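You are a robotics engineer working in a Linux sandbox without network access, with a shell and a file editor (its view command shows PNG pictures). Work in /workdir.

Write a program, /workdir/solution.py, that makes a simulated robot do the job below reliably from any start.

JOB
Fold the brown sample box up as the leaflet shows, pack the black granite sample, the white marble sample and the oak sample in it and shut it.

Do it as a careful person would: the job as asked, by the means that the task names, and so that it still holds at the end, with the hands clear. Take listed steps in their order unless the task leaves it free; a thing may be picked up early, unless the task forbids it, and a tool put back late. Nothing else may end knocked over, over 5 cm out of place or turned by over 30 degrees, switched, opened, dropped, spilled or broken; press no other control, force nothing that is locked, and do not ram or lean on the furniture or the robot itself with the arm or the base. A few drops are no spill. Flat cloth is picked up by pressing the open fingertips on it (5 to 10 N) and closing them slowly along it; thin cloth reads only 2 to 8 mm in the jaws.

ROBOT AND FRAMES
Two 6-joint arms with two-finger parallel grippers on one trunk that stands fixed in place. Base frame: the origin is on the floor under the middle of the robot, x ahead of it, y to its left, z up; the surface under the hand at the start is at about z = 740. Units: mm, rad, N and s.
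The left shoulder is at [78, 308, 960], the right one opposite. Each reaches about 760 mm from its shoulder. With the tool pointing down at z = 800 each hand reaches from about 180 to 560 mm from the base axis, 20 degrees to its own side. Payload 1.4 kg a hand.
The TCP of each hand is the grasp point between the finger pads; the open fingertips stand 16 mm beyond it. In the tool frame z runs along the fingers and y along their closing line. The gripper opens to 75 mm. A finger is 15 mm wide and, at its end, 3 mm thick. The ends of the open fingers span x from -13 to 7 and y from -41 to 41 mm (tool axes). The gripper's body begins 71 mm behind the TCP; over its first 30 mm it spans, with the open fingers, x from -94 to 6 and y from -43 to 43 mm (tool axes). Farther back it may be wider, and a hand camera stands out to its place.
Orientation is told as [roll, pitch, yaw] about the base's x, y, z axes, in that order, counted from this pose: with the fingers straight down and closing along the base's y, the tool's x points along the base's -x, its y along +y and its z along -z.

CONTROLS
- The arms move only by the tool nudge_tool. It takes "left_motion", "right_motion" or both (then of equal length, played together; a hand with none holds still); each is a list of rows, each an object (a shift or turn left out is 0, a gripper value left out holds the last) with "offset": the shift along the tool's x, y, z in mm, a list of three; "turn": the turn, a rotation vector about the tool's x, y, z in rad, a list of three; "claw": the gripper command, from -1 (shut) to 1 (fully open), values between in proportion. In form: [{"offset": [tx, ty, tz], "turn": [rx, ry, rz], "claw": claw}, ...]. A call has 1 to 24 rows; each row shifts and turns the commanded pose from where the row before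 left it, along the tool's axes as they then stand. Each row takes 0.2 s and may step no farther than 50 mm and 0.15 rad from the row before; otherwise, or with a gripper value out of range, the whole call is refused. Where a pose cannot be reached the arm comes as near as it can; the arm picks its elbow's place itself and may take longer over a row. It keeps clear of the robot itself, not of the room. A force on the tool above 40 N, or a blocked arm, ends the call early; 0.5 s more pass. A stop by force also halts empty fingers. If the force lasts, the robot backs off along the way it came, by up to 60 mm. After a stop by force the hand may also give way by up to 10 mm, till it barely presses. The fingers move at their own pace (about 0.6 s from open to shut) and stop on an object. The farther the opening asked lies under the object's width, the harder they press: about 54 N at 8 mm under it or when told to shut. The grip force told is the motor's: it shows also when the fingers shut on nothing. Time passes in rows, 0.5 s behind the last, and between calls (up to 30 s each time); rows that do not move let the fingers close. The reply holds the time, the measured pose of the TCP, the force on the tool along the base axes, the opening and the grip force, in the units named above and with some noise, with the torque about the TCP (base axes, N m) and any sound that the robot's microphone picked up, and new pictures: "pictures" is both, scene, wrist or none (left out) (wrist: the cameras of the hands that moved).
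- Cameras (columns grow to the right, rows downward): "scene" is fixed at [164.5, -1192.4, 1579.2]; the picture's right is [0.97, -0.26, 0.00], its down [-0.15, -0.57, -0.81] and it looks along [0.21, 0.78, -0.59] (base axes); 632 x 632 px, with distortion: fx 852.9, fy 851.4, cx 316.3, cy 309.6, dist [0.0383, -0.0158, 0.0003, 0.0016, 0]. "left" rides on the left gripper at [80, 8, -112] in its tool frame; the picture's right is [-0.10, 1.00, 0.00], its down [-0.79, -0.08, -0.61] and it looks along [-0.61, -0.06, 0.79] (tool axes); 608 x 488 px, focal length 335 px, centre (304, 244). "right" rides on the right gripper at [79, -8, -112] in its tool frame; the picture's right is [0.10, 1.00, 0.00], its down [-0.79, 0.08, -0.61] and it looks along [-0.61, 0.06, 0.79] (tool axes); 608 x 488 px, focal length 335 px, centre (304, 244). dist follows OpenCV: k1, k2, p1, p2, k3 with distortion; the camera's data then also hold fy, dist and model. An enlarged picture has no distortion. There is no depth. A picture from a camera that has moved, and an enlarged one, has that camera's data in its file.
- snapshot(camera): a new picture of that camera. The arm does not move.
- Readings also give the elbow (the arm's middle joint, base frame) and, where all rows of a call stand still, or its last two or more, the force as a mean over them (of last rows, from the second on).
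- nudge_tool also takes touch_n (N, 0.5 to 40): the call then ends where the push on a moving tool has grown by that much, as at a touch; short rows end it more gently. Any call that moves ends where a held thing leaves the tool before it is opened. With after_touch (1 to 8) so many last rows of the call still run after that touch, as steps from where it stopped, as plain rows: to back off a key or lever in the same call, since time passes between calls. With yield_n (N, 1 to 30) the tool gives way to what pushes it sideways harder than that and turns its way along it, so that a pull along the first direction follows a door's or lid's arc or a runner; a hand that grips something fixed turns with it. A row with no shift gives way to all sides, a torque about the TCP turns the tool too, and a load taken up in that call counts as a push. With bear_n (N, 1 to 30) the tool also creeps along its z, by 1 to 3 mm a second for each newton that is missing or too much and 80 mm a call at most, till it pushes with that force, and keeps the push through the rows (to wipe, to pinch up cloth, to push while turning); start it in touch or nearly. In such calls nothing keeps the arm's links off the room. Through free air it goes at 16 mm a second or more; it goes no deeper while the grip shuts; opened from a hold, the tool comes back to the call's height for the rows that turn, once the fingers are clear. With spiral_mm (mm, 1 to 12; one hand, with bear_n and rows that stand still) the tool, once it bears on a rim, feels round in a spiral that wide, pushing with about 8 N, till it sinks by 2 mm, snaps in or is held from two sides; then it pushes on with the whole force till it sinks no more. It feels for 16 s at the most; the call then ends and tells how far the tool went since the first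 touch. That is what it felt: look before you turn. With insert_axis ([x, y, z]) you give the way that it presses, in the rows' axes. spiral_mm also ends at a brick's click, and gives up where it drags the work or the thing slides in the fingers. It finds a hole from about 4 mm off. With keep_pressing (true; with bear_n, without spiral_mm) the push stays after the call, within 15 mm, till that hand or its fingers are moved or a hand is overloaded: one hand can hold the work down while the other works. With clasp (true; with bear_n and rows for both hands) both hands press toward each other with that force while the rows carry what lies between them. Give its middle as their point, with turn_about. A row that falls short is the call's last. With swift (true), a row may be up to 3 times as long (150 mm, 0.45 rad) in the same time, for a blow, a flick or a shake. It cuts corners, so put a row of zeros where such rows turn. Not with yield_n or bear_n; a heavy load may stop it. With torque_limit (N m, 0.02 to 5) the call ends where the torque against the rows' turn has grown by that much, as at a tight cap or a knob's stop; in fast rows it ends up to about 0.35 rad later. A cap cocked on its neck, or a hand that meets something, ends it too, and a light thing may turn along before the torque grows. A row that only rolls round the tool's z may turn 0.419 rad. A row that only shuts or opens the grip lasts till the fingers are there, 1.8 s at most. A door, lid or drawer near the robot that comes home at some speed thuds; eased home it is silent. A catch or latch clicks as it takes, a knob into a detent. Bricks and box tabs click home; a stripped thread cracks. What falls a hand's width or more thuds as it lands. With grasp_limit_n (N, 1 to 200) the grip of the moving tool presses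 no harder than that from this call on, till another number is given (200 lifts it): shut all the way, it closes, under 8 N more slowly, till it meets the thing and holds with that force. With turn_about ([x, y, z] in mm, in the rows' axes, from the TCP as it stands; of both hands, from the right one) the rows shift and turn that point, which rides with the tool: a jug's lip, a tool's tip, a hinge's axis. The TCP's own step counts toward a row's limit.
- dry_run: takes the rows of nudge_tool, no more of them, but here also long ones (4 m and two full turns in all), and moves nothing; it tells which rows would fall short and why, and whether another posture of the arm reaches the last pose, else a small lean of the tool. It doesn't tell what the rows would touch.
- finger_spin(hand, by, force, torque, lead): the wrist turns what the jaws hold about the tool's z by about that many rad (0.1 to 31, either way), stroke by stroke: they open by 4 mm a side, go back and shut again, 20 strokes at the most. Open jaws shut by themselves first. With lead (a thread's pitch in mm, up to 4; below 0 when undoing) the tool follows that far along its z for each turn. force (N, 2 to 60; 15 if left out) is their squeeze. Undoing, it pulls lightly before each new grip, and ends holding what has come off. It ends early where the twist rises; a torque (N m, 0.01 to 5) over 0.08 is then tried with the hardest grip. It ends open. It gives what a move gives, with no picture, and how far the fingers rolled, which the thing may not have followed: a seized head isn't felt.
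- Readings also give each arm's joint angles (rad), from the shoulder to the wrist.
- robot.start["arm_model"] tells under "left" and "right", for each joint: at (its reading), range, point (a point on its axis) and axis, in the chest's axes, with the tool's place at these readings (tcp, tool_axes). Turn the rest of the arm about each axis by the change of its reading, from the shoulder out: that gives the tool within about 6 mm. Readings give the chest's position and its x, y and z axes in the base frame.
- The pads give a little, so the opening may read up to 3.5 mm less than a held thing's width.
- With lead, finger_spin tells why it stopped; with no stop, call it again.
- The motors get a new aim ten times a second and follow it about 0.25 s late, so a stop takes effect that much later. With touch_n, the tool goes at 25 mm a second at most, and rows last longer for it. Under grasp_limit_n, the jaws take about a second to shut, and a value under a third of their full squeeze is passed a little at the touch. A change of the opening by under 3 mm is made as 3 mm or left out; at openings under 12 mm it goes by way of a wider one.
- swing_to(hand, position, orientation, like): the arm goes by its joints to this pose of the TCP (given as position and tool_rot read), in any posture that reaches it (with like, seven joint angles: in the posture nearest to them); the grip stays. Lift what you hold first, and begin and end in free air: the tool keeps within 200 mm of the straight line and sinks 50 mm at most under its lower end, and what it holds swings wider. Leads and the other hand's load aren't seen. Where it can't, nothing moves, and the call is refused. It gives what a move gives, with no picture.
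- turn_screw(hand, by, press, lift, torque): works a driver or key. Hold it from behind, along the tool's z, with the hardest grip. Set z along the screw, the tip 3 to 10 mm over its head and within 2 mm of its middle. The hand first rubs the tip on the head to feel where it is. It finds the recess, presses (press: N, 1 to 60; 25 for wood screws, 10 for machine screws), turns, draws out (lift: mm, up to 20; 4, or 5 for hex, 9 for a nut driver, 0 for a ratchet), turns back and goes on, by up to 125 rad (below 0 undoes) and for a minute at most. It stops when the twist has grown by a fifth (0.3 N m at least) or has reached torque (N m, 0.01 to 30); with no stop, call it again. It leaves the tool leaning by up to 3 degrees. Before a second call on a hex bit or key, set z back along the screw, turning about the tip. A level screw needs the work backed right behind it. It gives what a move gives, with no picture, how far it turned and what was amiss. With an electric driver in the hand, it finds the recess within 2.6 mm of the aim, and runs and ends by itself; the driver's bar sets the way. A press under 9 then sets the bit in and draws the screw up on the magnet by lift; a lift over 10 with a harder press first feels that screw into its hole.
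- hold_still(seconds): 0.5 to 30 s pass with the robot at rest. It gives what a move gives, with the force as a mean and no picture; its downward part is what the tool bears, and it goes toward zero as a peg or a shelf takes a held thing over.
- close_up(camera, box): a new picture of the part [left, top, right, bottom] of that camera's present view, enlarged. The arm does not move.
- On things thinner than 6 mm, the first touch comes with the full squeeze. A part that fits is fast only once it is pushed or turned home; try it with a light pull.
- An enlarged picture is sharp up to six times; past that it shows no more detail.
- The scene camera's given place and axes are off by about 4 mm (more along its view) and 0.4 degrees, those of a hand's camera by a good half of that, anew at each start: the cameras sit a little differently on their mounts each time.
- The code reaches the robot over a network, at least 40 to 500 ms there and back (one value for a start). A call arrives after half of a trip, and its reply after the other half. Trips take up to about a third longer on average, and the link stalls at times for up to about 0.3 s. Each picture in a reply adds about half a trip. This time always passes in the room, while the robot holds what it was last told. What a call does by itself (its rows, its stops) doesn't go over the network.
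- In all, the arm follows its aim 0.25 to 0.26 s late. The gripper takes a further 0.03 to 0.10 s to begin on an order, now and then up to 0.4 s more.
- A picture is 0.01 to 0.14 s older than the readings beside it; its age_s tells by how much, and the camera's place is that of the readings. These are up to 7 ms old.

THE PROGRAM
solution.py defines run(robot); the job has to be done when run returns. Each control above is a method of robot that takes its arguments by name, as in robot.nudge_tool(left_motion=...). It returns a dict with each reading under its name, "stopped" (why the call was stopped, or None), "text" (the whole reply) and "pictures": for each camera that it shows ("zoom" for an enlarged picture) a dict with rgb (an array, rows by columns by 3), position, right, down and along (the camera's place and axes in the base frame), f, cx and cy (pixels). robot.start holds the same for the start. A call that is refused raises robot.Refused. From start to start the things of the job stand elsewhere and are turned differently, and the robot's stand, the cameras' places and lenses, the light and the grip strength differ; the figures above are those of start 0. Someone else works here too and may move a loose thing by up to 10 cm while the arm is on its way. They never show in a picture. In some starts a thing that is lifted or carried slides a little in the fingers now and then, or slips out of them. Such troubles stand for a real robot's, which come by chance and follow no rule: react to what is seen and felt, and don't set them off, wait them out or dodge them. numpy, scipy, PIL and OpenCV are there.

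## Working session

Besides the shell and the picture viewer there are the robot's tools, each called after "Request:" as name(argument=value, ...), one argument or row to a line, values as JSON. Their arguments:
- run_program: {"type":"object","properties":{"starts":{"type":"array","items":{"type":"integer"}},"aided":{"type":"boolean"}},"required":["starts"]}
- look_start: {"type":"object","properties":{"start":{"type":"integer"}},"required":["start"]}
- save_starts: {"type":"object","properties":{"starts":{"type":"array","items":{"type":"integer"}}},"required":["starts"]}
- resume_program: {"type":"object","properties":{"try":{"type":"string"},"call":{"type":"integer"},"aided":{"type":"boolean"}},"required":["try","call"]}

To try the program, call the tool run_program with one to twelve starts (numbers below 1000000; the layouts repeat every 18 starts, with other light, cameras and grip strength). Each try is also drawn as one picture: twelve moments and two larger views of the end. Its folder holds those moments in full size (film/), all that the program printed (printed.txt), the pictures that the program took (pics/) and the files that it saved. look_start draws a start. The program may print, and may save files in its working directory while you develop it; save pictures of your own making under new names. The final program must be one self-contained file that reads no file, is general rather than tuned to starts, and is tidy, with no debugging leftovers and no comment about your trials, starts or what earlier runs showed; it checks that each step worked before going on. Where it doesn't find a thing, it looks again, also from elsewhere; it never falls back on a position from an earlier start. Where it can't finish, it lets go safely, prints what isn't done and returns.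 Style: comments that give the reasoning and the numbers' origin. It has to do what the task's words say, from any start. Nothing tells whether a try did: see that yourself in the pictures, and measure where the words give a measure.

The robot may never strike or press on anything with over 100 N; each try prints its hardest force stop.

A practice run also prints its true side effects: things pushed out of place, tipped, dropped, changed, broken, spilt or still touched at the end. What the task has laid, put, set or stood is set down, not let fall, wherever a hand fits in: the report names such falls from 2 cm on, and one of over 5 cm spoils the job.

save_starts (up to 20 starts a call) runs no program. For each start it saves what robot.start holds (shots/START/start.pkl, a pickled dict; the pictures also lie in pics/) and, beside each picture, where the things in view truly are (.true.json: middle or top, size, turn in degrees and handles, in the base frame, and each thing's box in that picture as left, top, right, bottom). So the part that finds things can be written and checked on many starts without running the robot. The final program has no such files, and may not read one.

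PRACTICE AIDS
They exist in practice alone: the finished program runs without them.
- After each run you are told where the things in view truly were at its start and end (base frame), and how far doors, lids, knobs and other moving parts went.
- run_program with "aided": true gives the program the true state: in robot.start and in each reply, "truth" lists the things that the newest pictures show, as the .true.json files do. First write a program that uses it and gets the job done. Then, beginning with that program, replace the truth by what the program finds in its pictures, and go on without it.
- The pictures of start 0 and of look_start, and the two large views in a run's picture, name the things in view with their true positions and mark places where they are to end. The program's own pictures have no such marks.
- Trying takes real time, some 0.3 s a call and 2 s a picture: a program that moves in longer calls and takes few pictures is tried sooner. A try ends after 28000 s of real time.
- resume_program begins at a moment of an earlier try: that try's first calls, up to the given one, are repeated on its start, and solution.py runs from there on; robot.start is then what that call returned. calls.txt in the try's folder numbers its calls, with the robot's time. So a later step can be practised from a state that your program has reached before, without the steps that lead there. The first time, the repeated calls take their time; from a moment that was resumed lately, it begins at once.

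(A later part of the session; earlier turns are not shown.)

Request:
resume_program(
  try="045_start16",
  call=152,
  aided=true,
)

```text
start 16: the program crashed; ended at 364 s after 12 calls; force stops 0; side effects: none; picture: runs/050_start16/film.png
truly, at the start (base frame, mm): brown sample box middle [401.0, -45.0, 741.0], turned -164.0 degrees; black granite sample middle [381.0, 309.0, 762.0], turned -100.0 degrees; brown sample box inside top [402.0, -46.0, 743.0], turned -164.0 degrees; white marble sample middle [464.0, 290.0, 762.0], turned -107.0 degrees; oak sample middle [547.0, 270.0, 762.0], turned -101.0 degrees; sample board middle [464.0, 290.0, 746.0], turned -103.0 degrees; brown sample box right front ear middle [261.0, 27.0, 741.0], turned to -0.0 degrees (shut 90.0, open 0.0); brown sample box right side middle [291.0, -76.0, 741.0], turned to 0.0 degrees (shut 90.0, open 0.0); brown sample box inner wall middle [358.0, 108.0, 741.0], turned to 0.0 degrees (shut 90.0, open 0.0); brown sample box front wall middle [373.0, 57.0, 741.0], turned to -0.0 degrees (shut 90.0, open 0.0); brown sample box wall top middle [365.0, 82.0, 741.0], turned to -0.0 degrees (shut 90.0, open 0.0); brown sample box left front ear middle [483.0, 90.0, 741.0], turned to -0.0 degrees (shut 90.0, open 0.0); brown sample box right back ear middle [319.0, -177.0, 741.0], turned to 0.0 degrees (shut 90.0, open 0.0); brown sample box back wall middle [430.0, -146.0, 741.0], turned to -0.0 degrees (shut 90.0, open 0.0); brown sample box left side middle [512.0, -13.0, 741.0], turned to 0.0 degrees (shut 90.0, open 0.0); brown sample box right lid wing middle [357.0, -274.0, 741.0], turned to 0.0 degrees (shut 90.0, open 0.0)
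truly, at the end (base frame, mm): brown sample box middle [388.0, -32.0, 742.0], turned -166.0 degrees; brown sample box inside top [388.0, -34.0, 743.0], turned -166.0 degrees; brown sample box left back ear middle [476.0, -93.0, 770.0], turned to 85.6 degrees (shut 90.0, open 0.0); brown sample box right front ear middle [270.0, 49.0, 765.0], turned to 0.3 degrees (shut 90.0, open 0.0); brown sample box front wall middle [363.0, 70.0, 742.0], turned to 0.1 degrees (shut 90.0, open 0.0); brown sample box back wall middle [413.0, -134.0, 742.0], turned to 0.0 degrees (shut 90.0, open 0.0); brown sample box right side middle [296.0, -55.0, 765.0], turned to 82.3 degrees (shut 90.0, open 0.0); brown sample box wall top middle [356.0, 96.0, 742.0], turned to -0.0 degrees (shut 90.0, open 0.0); brown sample box left side middle [482.0, -9.0, 765.0], turned to 76.7 degrees (shut 90.0, open 0.0); brown sample box inner wall middle [350.0, 122.0, 742.0], turned to 0.0 degrees (shut 90.0, open 0.0); brown sample box left lid wing middle [540.0, -209.0, 742.0], turned to 0.1 degrees (shut 90.0, open 0.0); brown sample box lid middle [437.0, -231.0, 741.0], turned to -0.0 degrees (shut 90.0, open 0.0); brown sample box left front ear middle [457.0, 95.0, 764.0], turned to -0.9 degrees (shut 90.0, open 0.0); brown sample box right back ear middle [321.0, -156.0, 765.0], turned to 0.3 degrees (shut 90.0, open 0.0); brown sample box lid flap middle [459.0, -322.0, 751.0], turned to 30.7 degrees (shut 90.0, open 0.0); brown sample box right lid wing middle [336.0, -260.0, 742.0], turned to 0.1 degrees (shut 90.0, open 0.0)
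truly, parts that move: brown sample box right front ear turns from 90 (shut) to 0 (open) degrees: -0 at the start, -0 to 0.3 on the way, 0.3 at the end; brown sample box right side turns from 90 (shut) to 0 (open) degrees: 0 at the start, 0 to 82.3 on the way, 82.3 at the end; brown sample box inner wall turns from 90 (shut) to 0 (open) degrees: 0 at the start, 0 to 0 on the way, 0 at the end; brown sample box front wall turns from 90 (shut) to 0 (open) degrees: -0 at the start, -0 to 0.1 on the way, 0.1 at the end; brown sample box wall top turns from 90 (shut) to 0 (open) degrees: -0 at the start, -0 to -0 on the way, -0 at the end; brown sample box left front ear turns from 90 (shut) to 0 (open) degrees: -0 at the start, -0.9 to -0 on the way, -0.9 at the end; brown sample box right back ear turns from 90 (shut) to 0 (open) degrees: 0 at the start, 0 to 0.3 on the way, 0.3 at the end; brown sample box back wall turns from 90 (shut) to 0 (open) degrees: -0 at the start, -0 to -0 on the way, 0 at the end
stance right 4 [ 1.9  1.6 29.7]
 swept far back ear {'far side': 77, 'far back ear': 153, 'near side': 82} [ 3.1 -4.1  1.1]
stance right 3 [ 0.3  2.4 32.6]
TEXT 164 ['left hand out of reach, approached as far as the arm can: row 16 (row 16: the arm would meet the other arm; short by 3.0 mm and 0.035 rad)']
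Traceback (most recent call last):
  File "solution.py", line 1038, in run
    fold_ear(rig,box,name,158,patch(box,'front',-60,30,-50,50) if 'back' in name else patch(box,'lid',0,100,-60,60),'front' in name)
    ~~~~~~~~^^^^^^^^^^^^^^^^^^^^^^^^^^^^^^^^^^^^^^^^^^^^^^^^^^^^^^^^^^^^^^^^^^^^^^^^^^^^^^^^^^^^^^^^^^^^^^^^^^^^^^^^^^^^^^^^^^^^^^^^
  File "solution.py", line 828, in fold_ear
    reach(rig, {other(h): (ph + 60 * EZ, Rh, claw_of(60)), h: (first + 50 * EZ, R, -1)}, box.blocks())
    ~~~~~^^^^^^^^^^^^^^^^^^^^^^^^^^^^^^^^^^^^^^^^^^^^^^^^^^^^^^^^^^^^^^^^^^^^^^^^^^^^^^^^^^^^^^^^^^^^^
  File "solution.py", line 706, in reach
    rig.travel(h, qs[h], goals[h][2], blocks, rest=1)
    ~~~~~~~~~~^^^^^^^^^^^^^^^^^^^^^^^^^^^^^^^^^^^^^^^
  File "solution.py", line 386, in travel
    return self.play({h: track}, rest=rest)
           ~~~~~~~~~^^^^^^^^^^^^^^^^^^^^^^^
  File "solution.py", line 315, in play
    raise Failed("the move was cut short")
<run_path>.Failed: the move was cut short
```

```bash
cd /workdir && ls && wc -l src/*.py dev/*.py
```

```text
Run 034: SINGLE-HAND stroke() WORKS: flap 2 strokes -> 141 (rest 78); side 3 strokes -> 135 (rest 72). Edge slides on pad when rel angle >~34 (mu~0.6). First stroke needs tilt<=10..15 (far edge x<=500). ckpt 034_start16/farside call 101.
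Run 035: flap reaches >=160 (d=36 too big: B slips past edge -> use d<=30). Ear sweep works (138-153 -> rest 75-84) but lowers side rest by ~8 and can jam if side is pushed past 90 (push far out/low). A stop seems to reset BOTH hands' commands.
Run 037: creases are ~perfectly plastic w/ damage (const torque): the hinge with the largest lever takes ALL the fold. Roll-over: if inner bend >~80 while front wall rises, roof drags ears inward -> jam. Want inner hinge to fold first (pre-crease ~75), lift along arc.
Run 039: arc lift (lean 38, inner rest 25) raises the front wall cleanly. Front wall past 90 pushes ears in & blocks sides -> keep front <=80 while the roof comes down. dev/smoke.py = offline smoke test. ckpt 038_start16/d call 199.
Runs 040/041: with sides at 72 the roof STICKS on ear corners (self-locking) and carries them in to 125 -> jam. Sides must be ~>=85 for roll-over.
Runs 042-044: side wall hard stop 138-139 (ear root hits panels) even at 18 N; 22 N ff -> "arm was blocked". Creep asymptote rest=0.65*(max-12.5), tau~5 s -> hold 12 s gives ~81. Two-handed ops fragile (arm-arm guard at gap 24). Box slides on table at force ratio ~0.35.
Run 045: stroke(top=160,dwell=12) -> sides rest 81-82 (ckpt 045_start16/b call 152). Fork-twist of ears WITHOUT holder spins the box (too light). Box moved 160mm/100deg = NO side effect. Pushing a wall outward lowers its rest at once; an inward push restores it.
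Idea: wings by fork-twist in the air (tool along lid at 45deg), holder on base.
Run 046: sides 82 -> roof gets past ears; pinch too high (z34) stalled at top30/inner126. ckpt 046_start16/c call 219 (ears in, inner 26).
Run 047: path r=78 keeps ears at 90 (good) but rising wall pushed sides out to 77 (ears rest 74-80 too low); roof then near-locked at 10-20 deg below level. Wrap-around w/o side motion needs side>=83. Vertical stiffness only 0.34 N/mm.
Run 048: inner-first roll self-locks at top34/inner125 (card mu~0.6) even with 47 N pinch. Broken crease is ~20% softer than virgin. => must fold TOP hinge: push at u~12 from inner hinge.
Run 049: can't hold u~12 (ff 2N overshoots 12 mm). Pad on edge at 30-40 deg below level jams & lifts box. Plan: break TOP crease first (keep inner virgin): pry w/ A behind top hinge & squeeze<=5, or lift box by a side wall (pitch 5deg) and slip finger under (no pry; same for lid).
dev
mk.sh
pics
runs
shots
solution.py
src
src_v1
src_v2
start0
   69 src/a_geo.py
  155 src/b_arm.py
  166 src/c_rig.py
   74 src/d_box.py
  129 src/e_vis.py
  344 src/m_moves.py
   94 src/x_dev.py
   26 dev/an1.py
   45 dev/an2.py
   21 dev/an3.py
   15 dev/e.py
   36 dev/e1.py
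   33 dev/g1.py
   14 dev/g2.py
   33 dev/g3.py
    7 dev/k1.py
   13 dev/k2.py
    4 dev/lib.py
   52 dev/lib0.py
   77 dev/pnp.py
   14 dev/r2.py
   20 dev/rect.py
   18 dev/smoke.py
    6 dev/t1.py
   15 dev/t2.py
 1480 total
```

```bash
cd /workdir && cat src/a_geo.py src/b_arm.py src/c_rig.py src/d_box.py
```

```text
import math
import pickle

import cv2
import numpy as np
from scipy.ndimage import map_coordinates
from scipy.optimize import least_squares
from scipy.spatial.transform import Rotation

np.set_printoptions(precision=1, suppress=True, linewidth=200)
A = np.array
DOWN = np.diag([-1.0, 1.0, -1.0])
HANDS = ("left", "right")
EX, EY, EZ = np.eye(3)


def rv(v):
    """Rotation matrix of a rotation vector."""
    x, y, z = v
    a = math.sqrt(x * x + y * y + z * z)
    if a < 1e-12:
        return np.eye(3)
    K = A([[0, -z, y], [z, 0, -x], [-y, x, 0]]) / a
    return np.eye(3) + math.sin(a) * K + (1 - math.cos(a)) * K @ K


def logr(R):
    """Rotation vector of a rotation matrix."""
    w = A([R[2, 1] - R[1, 2], R[0, 2] - R[2, 0], R[1, 0] - R[0, 1]]) / 2
    s, c = math.sqrt(w @ w), (R[0, 0] + R[1, 1] + R[2, 2] - 1) / 2
    if c < -0.99:
        return Rotation.from_matrix(R).as_rotvec()
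    return w if s < 1e-9 else w * math.atan2(s, c) / s


def Rx(deg):
    return rv(EX * math.radians(deg))


def Ry(deg):
    return rv(EY * math.radians(deg))


def Rz(deg):
    return rv(EZ * math.radians(deg))


def from_rpy(rpy):
    return Rotation.from_euler("xyz", rpy).as_matrix() @ DOWN


def to_rpy(R):
    return Rotation.from_matrix(R @ DOWN).as_euler("xyz")


def unit(v):
    return A(v, float) / np.linalg.norm(v)


def sind(deg):
    return math.sin(math.radians(deg))


def cosd(deg):
    return math.cos(math.radians(deg))


def cross(a, b):
    return a[..., [1, 2, 0]] * b[..., [2, 0, 1]] - a[..., [2, 0, 1]] * b[..., [1, 2, 0]]


# ---------------------------------------------------------------- one arm
JOINTS = [0, 1, 3, 4, 5, 6]  # the third reading is a dummy
# Link lengths, from robot.start["arm_model"] turned to all-zero readings.
SHOULDER_OUT, SHOULDER_Z, UPPER, FORE, FORE_BEND, WRIST = 20.0, 960.0, 264.0, 252.24, 0.2402, 74.0
ROLL_OFFSET, HAND, TIP = 44.0, 182.3, 16.0
KP = A([80, 80, 80, 10, 10, 10.0])
STICK = np.radians([0.33, 1.5, 0.9, 0.88, 0.83, 0.7])
DROOP = np.radians([0, -0.28, 0.0, -0.1, 0, 0])
BACKLASH = np.radians([0.14, 0.05, 0.04, 0.06, 0.10, 0.09])
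SAG = np.radians([0, 0.08, 0.1, 0.25, 0.3, 0.1])
MASS = A([1.5, 1.0, 0.45, 0.4, 0.8])
LINK_RADII = A([36.0] * 5 + [46] + [40] + [35] * 5 + [45] + [38, 36, 36])
HAND_BALLS = A([[-44, 0, -181, 34], [-44, 0, -151, 30], [-44, 0, -121, 30]]
               + [[x, y, -94, 13] for x in (-84, -45, -4) for y in (-31, 0, 31)]
               + [[5, 3, -133, 10], [30, 5, -132, 8], [55, 7, -131, 8], [84, 8, -133, 18]], float)
FINGER_BALLS = A([[0, 1, -4, 4], [-4, 2, -16, 8], [-12, 3, -36, 13], [-6, 8, -64, 13], [-36, 8, -60, 14], [-62, 9, -73, 11],
                  [-84, 9, -76, 10]], float)


def dot(a, b):
    return (a * b).sum(-1)


class Arm:
    """Kinematics; poses are those of the point midway between the fingertips. All of it takes stacks of poses."""

    def __init__(self, name, start):
        self.name, self.side = name, 1 if name == "left" else -1
        self.base = A([60.0, 300.0 * self.side, SHOULDER_Z])
        self.lim = A(start["arm_model"][name]["range"])[JOINTS]
        self.lim[2, 0] = 0.45
        cam = start["pictures"][name]
        R = from_rpy(start[name + "_tool_rot"])
        self.cam_p = R.T @ (cam["position"] - A(start[name + "_position"])) - TIP * EZ
        U, _, V = np.linalg.svd(R.T @ np.c_[cam["right"], cam["down"], cam["along"]])
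        self.cam_R = U @ V
        self.cal = np.zeros(15)
        self.lag = np.zeros(6)
        self.q = A(start["arm_model"][name]["at"])[JOINTS]
        self.claw = 1.0
        self.read(start)
        self.resync()

    def resync(self):
        self.cmd, self.aim, self.way, self.flex = self.q.copy(), self.q.copy(), np.zeros(6), np.zeros(6)

    def chain(self, q):
        """Tip, tool axes, and each joint's point and axis."""
        s = -self.side
        q = [q[..., i, None] for i in range(6)]
        out = np.cos(s * q[0]) * EX + np.sin(s * q[0]) * EY
        ey = np.cos(s * q[0]) * EY - np.sin(s * q[0]) * EX

        def way(a):
            return out * np.sin(a) + EZ * np.cos(a)
        pitch = q[1] + q[2] + q[3]
        P1 = self.base + SHOULDER_OUT * out
        P2 = P1 + UPPER * way(q[1])
        P3 = P2 + FORE * way(q[1] + q[2] - FORE_BEND)
        P4 = P3 + WRIST * way(pitch)
        ex = way(pitch + math.pi / 2)
        z = s * np.cos(q[4]) * ey + np.sin(q[4]) * way(pitch)
        x = ex * np.cos(q[5]) + s * cross(z, ex) * np.sin(q[5])
        return (P4 + ROLL_OFFSET * x + HAND * z, np.stack([x, cross(z, x), z], -1),
                np.stack([self.base + 0 * out, P1, P2, P3, P4, P4], -2), np.stack([s * EZ + 0 * out, ey, ey, ey, s * ex, s * z], -2))

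    def fk(self, q):
        return self.chain(q)[:2]

    def jac(self, q):
        p, R, P, W = self.chain(q)
        return np.vstack([cross(W, p - P).T, W.T])

    def bend(self, q, cal=None):
        """What the true joint angles have over the read ones: offsets, and sag under the links' weight."""
        cal = self.cal if cal is None else cal
        p, R, P, W = self.chain(q)
        com = np.concatenate([(P[..., 1:5, :] + P[..., 2:6, :]) / 2, (p + R @ [-44, 0, -116])[..., None, :]], -2)
        above = np.triu(np.ones((6, 6)))[:, 1:] * MASS * 9.81e-3
        d = above @ com - above.sum(1)[:, None] * P
        tau = W[..., 1] * d[..., 0] - W[..., 0] * d[..., 1]
        return cal[:6] + SAG * tau * (1 + cal[[12, 12, 13, 14, 14, 14]])

    def true(self, q=None):
        if q is None:
            return self.fk(self.q + self.bend(self.q) + self.lag - self.flex)
        return self.fk(q + self.bend(q))

    def camera(self, p, R, cal=None):
        cal = self.cal if cal is None else cal
        return p + R @ (self.cam_p + cal[6:9]), R @ rv(cal[9:12]) @ self.cam_R

    def ik(self, p, R):
        """Joint readings that truly give this pose, and how far (rad) they keep from their limits."""
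        s = -self.side
        x, z = R[..., 0], R[..., 2]
        w = p - ROLL_OFFSET * x - HAND * z - self.base
        az = np.arctan2(w[..., 1], w[..., 0])[..., None]
        out, ey = np.cos(az) * EX + np.sin(az) * EY, np.cos(az) * EY - np.sin(az) * EX
        pitch = np.arctan2(dot(z, out), z[..., 2]) % (2 * math.pi)
        ex = out * np.cos(pitch)[..., None] - EZ * np.sin(pitch)[..., None]
        r, h = dot(w, out) - SHOULDER_OUT - WRIST * np.sin(pitch), w[..., 2] - WRIST * np.cos(pitch)
        c = (r * r + h * h - UPPER ** 2 - FORE ** 2) / (2 * UPPER * FORE)
        elbow = np.arccos(np.clip(c, -1, 1))
        q1 = np.arctan2(r, h) - np.arctan2(FORE * np.sin(elbow), UPPER + FORE * np.cos(elbow))
        q = np.stack([s * az[..., 0], q1, elbow + FORE_BEND, pitch - q1 - elbow - FORE_BEND,
                      np.arccos(np.clip(s * dot(z, ey), -1, 1)), np.arctan2(s * dot(cross(z, ex), x), dot(ex, x))], -1)
        q = q - self.bend(q - self.cal[:6])
        return q, np.minimum(q - self.lim[:, 0], self.lim[:, 1] - q).min(-1) - np.maximum(c - 1, 0)

    def balls(self, q, width):
        """The arm as spheres (centres, radii): links, wrist motors, gripper, camera, fingers."""
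        p, R, P, W = self.chain(q + self.cal[:6])
        P = [P[..., i, None, :] for i in range(6)]
        fore, t = P[3] - P[2], np.linspace(0, 1, 7)[:, None]
        knee = P[3] - 245 / FORE * (fore * math.cos(FORE_BEND) + cross(W[..., 2, None, :], fore) * math.sin(FORE_BEND))
        motor = W[..., 4, None, :] * self.side
        finger = FINGER_BALLS + [0, width / 2, 0, 0]
        hand = np.vstack([HAND_BALLS * [1, self.side, 1, 1], finger, finger * [1, -1, 1, 1]])
        C = np.concatenate([P[1] + t[1:] * (P[2] - P[1]), knee + t * (P[3] - knee), (P[3] + P[4]) / 2 + 20 * motor,
                            P[4] + 39 * motor, P[4] + 64 * motor, hand[:, :3] @ np.swapaxes(R, -1, -2) + p[..., None, :]], -2)
        return C, np.r_[LINK_RADII, hand[:, 3]]

    def read(self, reply):
        # The pose is told more finely than the joint angles, so it refines them.
        q = A(reply[self.name + "_joint angles"])[JOINTS]
        p, R = self.fk(q)
        told = from_rpy(reply[self.name + "_tool_rot"])
        w = A([1, 1, 1, 500, 500, 500.0]) / 0.25
        e = np.r_[A(reply[self.name + "_position"]) + TIP * told[:, 2] - p, logr(told @ R.T)] * w
        J = self.jac(q) * w[:, None]
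        q = q + np.linalg.solve(J.T @ J + np.eye(6) / 0.001 ** 2, J.T @ e)
        self.lag = np.clip(self.lag - (q - self.q), -BACKLASH, BACKLASH)
        self.q = q
        self.width = reply[self.name + "_grip_width"]
        self.grip = reply[self.name + "_finger_force"]
        self.force = A(reply[self.name + "_wrist_force"])

    def tip(self):
        return self.true()[0]

    def load(self, q, push):
        """Joint torques (N m) with which the tip pushes so (N, and N mm)."""
        return np.zeros(6) if push is None else self.jac(q)[:len(push)].T @ push * 1e-3

    def command(self, q, push):
        """Joint command that brings the joints to q against their friction while the tip pushes."""
        torque = self.load(q, push)
        flex = 0.4 * SAG * torque
        self.way = np.clip(self.way + (q + flex - self.aim - self.flex) / np.radians(0.06), -1, 1)
        self.aim, self.flex = q, flex
        cmd = q + flex + self.way * STICK + DROOP + torque / KP
        return np.clip(cmd, self.lim[:, 0] - [0, 0, 0.12, 0, 0, 0] + 0.01, self.lim[:, 1] - 0.01)


# ---------------------------------------------------------------- both arms
TABLE = 740.0


def block(centre, half, R=np.eye(3)):
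    return A(centre, float), A(half, float), R


PLATE = block([-20, 0, 822], [194, 420, 42])  # what the arms stand on, as far out as dry_run keeps the hands from it


def claw_of(width):
    return width / 37.5 - 1


def other(h):
    return "left" if h == "right" else "right"


class Failed(Exception):
    pass


class Rig:
    def __init__(self, robot):
        self.robot = robot
        self.arms = {h: Arm(h, robot.start) for h in HANDS}
        self.blocks = []
        self.rng = np.random.default_rng(0)
        self.calls = 0
        self.last = robot.start

    def call(self, name, **kw):
        self.calls += 1
        r = getattr(self.robot, name)(**kw)
        if "left_position" in r:
            for arm in self.arms.values():
                arm.read(r)
            self.last = r
            extra = [l[:250] for l in r["text"].split("\n") if not l.startswith(("t:", "left_", "right_", "chest", "left joints", "right joints"))]
            if extra:
                print("TEXT", self.calls, extra)
        return r

    def anchor(self, h):
        """Rows are relative to a commanded pose that is never told; swing_to sets it outright."""
        arm = self.arms[h]
        q = arm.q.copy()
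        p, R = arm.fk(q)
        try:
            self.call("swing_to", hand=h, position=(p - TIP * R[:, 2]).tolist(), orientation=to_rpy(R).tolist(),
                      like=np.insert(q, 2, 0).tolist())
        except self.robot.Refused:
            return
        arm.resync()
        arm.cmd = q

    def play(self, tracks, rest=1, **kw):
        """tracks: hand -> list of (joints, claw, push), one a row. Tells whether all of it was played."""
        n = max(len(t) for t in tracks.values()) + rest
        cmds = {}
        for h, t in tracks.items():
            arm = self.arms[h]
            t = list(t) + [t[-1]] * (n - len(t))
            cmds[h] = A([arm.cmd] + [arm.command(q, f) for q, c, f in t]), [c for q, c, f in t]
            arm.cmd, arm.claw = cmds[h][0][-1], t[-1][1]
        rows = {h: [] for h in tracks}
        for i in range(n):
            for parts in range(1, 99):
                new = {}
                for h, (q, claws) in cmds.items():
                    p, R = self.arms[h].fk(np.linspace(q[i], q[i + 1], parts + 1))
                    p = p - TIP * R[..., 2]
                    new[h] = [{"offset": ((p[k + 1] - p[k]) @ R[k]).tolist(), "turn": logr(R[k].T @ R[k + 1]).tolist(),
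                               "claw": float(claws[i])} for k in range(parts)]
                if all(np.linalg.norm(r["offset"]) < 48 and np.linalg.norm(r["turn"]) < 0.145 for rs in new.values() for r in rs):
                    break
            for h in tracks:
                rows[h] += new[h]
        total = len(next(iter(rows.values())))
        size = math.ceil(total / math.ceil(total / 24))
        for i in range(0, total, size):
            r = self.call("nudge_tool", **{h + "_motion": rs[i:i + size] for h, rs in rows.items()}, **kw)
            if r["stopped"] or "out of reach" in r["text"]:
                for arm in self.arms.values():
                    arm.resync()
                if "left the tool" in r["text"]:
                    return False
                raise Failed("the move was cut short")
        return True

    def line(self, h, poses, step=8.0, claw=None, push=None):
        """Track that takes the fingertips in straight lines through poses [(tip, R), ...]."""
        arm = self.arms[h]
        p, R = arm.true(arm.aim)
        claw = arm.claw if claw is None else claw
        ps, Rs = [], []
        for p1, R1 in poses:
            w = logr(R1 @ R.T)
            n = max(1, math.ceil(max(np.linalg.norm(p1 - p), np.linalg.norm(w) * 200) / step - 0.01))
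            ps += [p + (p1 - p) * k / n for k in range(1, n + 1)]
            Rs += [rv(w * k / n) @ R for k in range(1, n + 1)]
            p, R = A(p1, float), R1
        q, room = arm.ik(A(ps), A(Rs))
        if room.min() < 0:
            print("REACH", h, p, np.degrees(q[room.argmin()]))
        return [(qk, claw, push) for qk in np.clip(q, arm.lim[:, 0], arm.lim[:, 1])]

    def go(self, h, p, R, step=8.0, claw=None, push=None, **kw):
        return self.play({h: self.line(h, [(A(p, float), R)], step, claw, push)}, **kw)

    def gap(self, h, q, width, others=None, blocks=(), fingers=True, fixed=True):
        """Least distance from the arm at q to the other arm (at others: joints and width), the plate and the blocks."""
        C, r = self.arms[h].balls(q, width)
        mate = self.arms[other(h)]
        out = np.full(C.shape[:-2], 999.0)
        for qo, wo in [(mate.aim, mate.width)] if others is None else others:
            Co, ro = mate.balls(qo, wo)
            d2 = dot(C, C)[..., None] + dot(Co, Co)[..., None, :] - 2 * C @ np.swapaxes(Co, -1, -2)
            out = np.minimum(out, (np.sqrt(np.maximum(d2, 0)) - r[:, None] - ro).min((-1, -2)))
        n = None if fingers else -2 * len(FINGER_BALLS)
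        for k, (centre, half, R) in enumerate([PLATE, *self.blocks, *blocks] if fixed else []):
            part = slice(6, n if k > len(self.blocks) else None)
            d = np.maximum(np.abs((C[..., part, :] - centre) @ R) - half, 0)
            out = np.minimum(out, (np.sqrt(dot(d, d)) - r[part]).min(-1))
        return out

    def route(self, h, goal, width, blocks=()):
        """Joint path to goal that keeps 12 mm clear, or as clear as its ends: straight, or by random via points."""
        arm = self.arms[h]
        start = arm.aim
        blocks = [block([0, 0, TABLE - 20], [2000, 2000, 45]), *blocks]
        need = min(12, self.gap(h, A([start, goal]), width, blocks=blocks).min() - 2)

        def free(a, b):
            t = np.linspace(0, 1, 24)[:, None, None]
            return self.gap(h, a + t * (b - a), width, blocks=blocks).min(0) >= need
        if free(start[None], goal[None])[0]:
            return [goal]
        pace = A([400, 400, 400, 200, 200, 100])
        for spread in (0.2, 0.35, 0.5, 0.7):
            t = self.rng.uniform(0, 1, (60, 1))
            via = np.clip(start + t * (goal - start) + self.rng.normal(0, spread, (60, 6)), arm.lim[:, 0] + 0.1, arm.lim[:, 1] - 0.1)
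            first, second = via[free(start[None], via)], via[free(via, goal[None])]
            options = [[a, goal] for a in first if (a == second).all(1).any()]
            if not options and len(second):
                options = [[a, b, goal] for a in first[:12] for b in second[free(a[None], second)]]
            if options:
                return min(options, key=lambda o: np.linalg.norm(np.diff([start] + o, axis=0) * pace, axis=1).sum())
        raise Failed("no free way for the %s arm" % h)

    def travel(self, h, goal, claw=None, blocks=(), rest=1):
        arm = self.arms[h]
        claw = arm.claw if claw is None else claw
        track, q = [], arm.aim
        for q1 in self.route(h, goal, max(arm.width, (claw + 1) * 37.5), blocks):
            n = max(1, math.ceil((np.abs(q1 - q) * [400, 400, 400, 300, 250, 250]).max() / 35))
            track += [(qk, claw, None) for qk in np.linspace(q, q1, n + 1)[1:]]
            q = q1
        return self.play({h: track}, rest=rest)

    def error(self, h):
        arm = self.arms[h]
        return arm.tip() - arm.true(arm.aim)[0]


# ---------------------------------------------------------------- the box
# Box frame: origin on the table under the middle of the base, y toward the front wall, x away from the robot.
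CARD = 3.0
SHAPES = {  # name: parent, middle of the crease, way out from it, outline; all as they lie in the flat blank
    "base": (None, (0, 0), (0, 1), [(-91.5, -81.5), (91.5, -81.5), (91.5, 81.5), (-91.5, 81.5)]),
    "front": ("base", (0, 81.5), (0, 1), [(-92.5, 81.5), (92.5, 81.5), (92.5, 128.5), (-92.5, 128.5)]),
    "top": ("front", (0, 128.5), (0, 1), [(-88.2, 128.5), (88.2, 128.5), (88.2, 135.5), (-88.2, 135.5)]),
    "inner": ("top", (0, 135.5), (0, 1), [(-88.2, 135.5), (88.2, 135.5), (85.4, 181.3), (-85.4, 181.3)]),
    "back": ("base", (0, -81.5), (0, -1), [(-91, -128.5), (91, -128.5), (91, -81.5), (-91, -81.5)]),
    "lid": ("back", (0, -128.5), (0, -1), [(-86.8, -281.8), (86.8, -281.8), (86.8, -128.5), (-86.8, -128.5)]),
    "flap": ("lid", (0, -281.8), (0, -1), [(-70, -319.6), (70, -319.6), (81.5, -281.8), (-81.5, -281.8)]),
    "far side": ("base", (91.5, 0), (1, 0), [(91.5, -78.5), (138, -78.5), (138, 78.5), (91.5, 78.5)]),
    "far front ear": ("far side", (115, 78), (0, 1), [(94.6, 78), (136, 78), (136, 119), (126, 138.8), (94.6, 138.8)]),
    "far back ear": ("far side", (115, -78), (0, -1), [(94.6, -131.5), (126, -131.5), (136, -112.5), (136, -78), (94.6, -78)]),
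    "far wing": ("lid", (86.5, -205), (1, 0), [(86.5, -275), (125, -259.8), (125, -177.3), (119.3, -165.6), (110.3, -150.5),
                                               (102, -140.5), (93.3, -135.2), (86.5, -135)]),
}
for _name, (_parent, _at, _out, _outline) in list(SHAPES.items()):
    if "far" in _name:
        SHAPES[_name.replace("far", "near")] = (_parent.replace("far", "near"), (-_at[0], _at[1]), (-_out[0], _out[1]),
                                                [(-x, y) for x, y in _outline[::-1]])


class Panel:
    """A panel's own axes: u out from its crease, v along the crease, w the way it folds (the face inside the box)."""

    def __init__(self, name):
        self.parent, at, out, outline = SHAPES[name]
        self.at = A([*at, CARD / 2])
        self.axes = np.c_[A([*out, 0.0]), A([-out[1], out[0], 0.0]), EZ]
        self.outline = (A(outline) - at) @ self.axes[:2, :2]
        self.lo, self.hi = self.outline.min(0), self.outline.max(0)
        self.length = self.hi[0]


PANELS = {name: Panel(name) for name in SHAPES}


class Box:
    """Where the box stands (x, y, turn in degrees) and how far each crease is folded."""

    def __init__(self, pose, angles=None, table=TABLE):
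        self.pose, self.table = A(pose, float), table
        self.angles = {name: 0.0 for name in PANELS} | (angles or {})
        self.o, self.R = A([pose[0], pose[1], table]), Rz(pose[2])
        self.frames = {}
        for name, panel in PANELS.items():
            if panel.parent:
                o, R = self.frames[panel.parent]
                parent = PANELS[panel.parent]
                o, R = o + R @ ((panel.at - parent.at) @ parent.axes), R @ parent.axes.T
            else:
                o, R = self.o + panel.at, self.R
            self.frames[name] = o, R @ panel.axes @ Ry(-self.angles[name])

    def folded(self, angles):
        return Box(self.pose, self.angles | angles, self.table)

    def at(self, x, y, z=0.0):
        return self.o + self.R @ [x, y, z]

    def on(self, name, u, v=0.0, w=0.0):
        o, R = self.frames[name]
        return o + R @ [u, v, w]

    def blocks(self, without=()):
        """The panels that stand up from the table."""
        out = []
        for name, panel in PANELS.items():
            if name not in without and self.on(name, panel.length)[2] > self.table + 8:
                out.append(block(self.on(name, *(panel.lo + panel.hi) / 2), [*(panel.hi - panel.lo) / 2, CARD / 2], self.frames[name][1]))
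        return out
```

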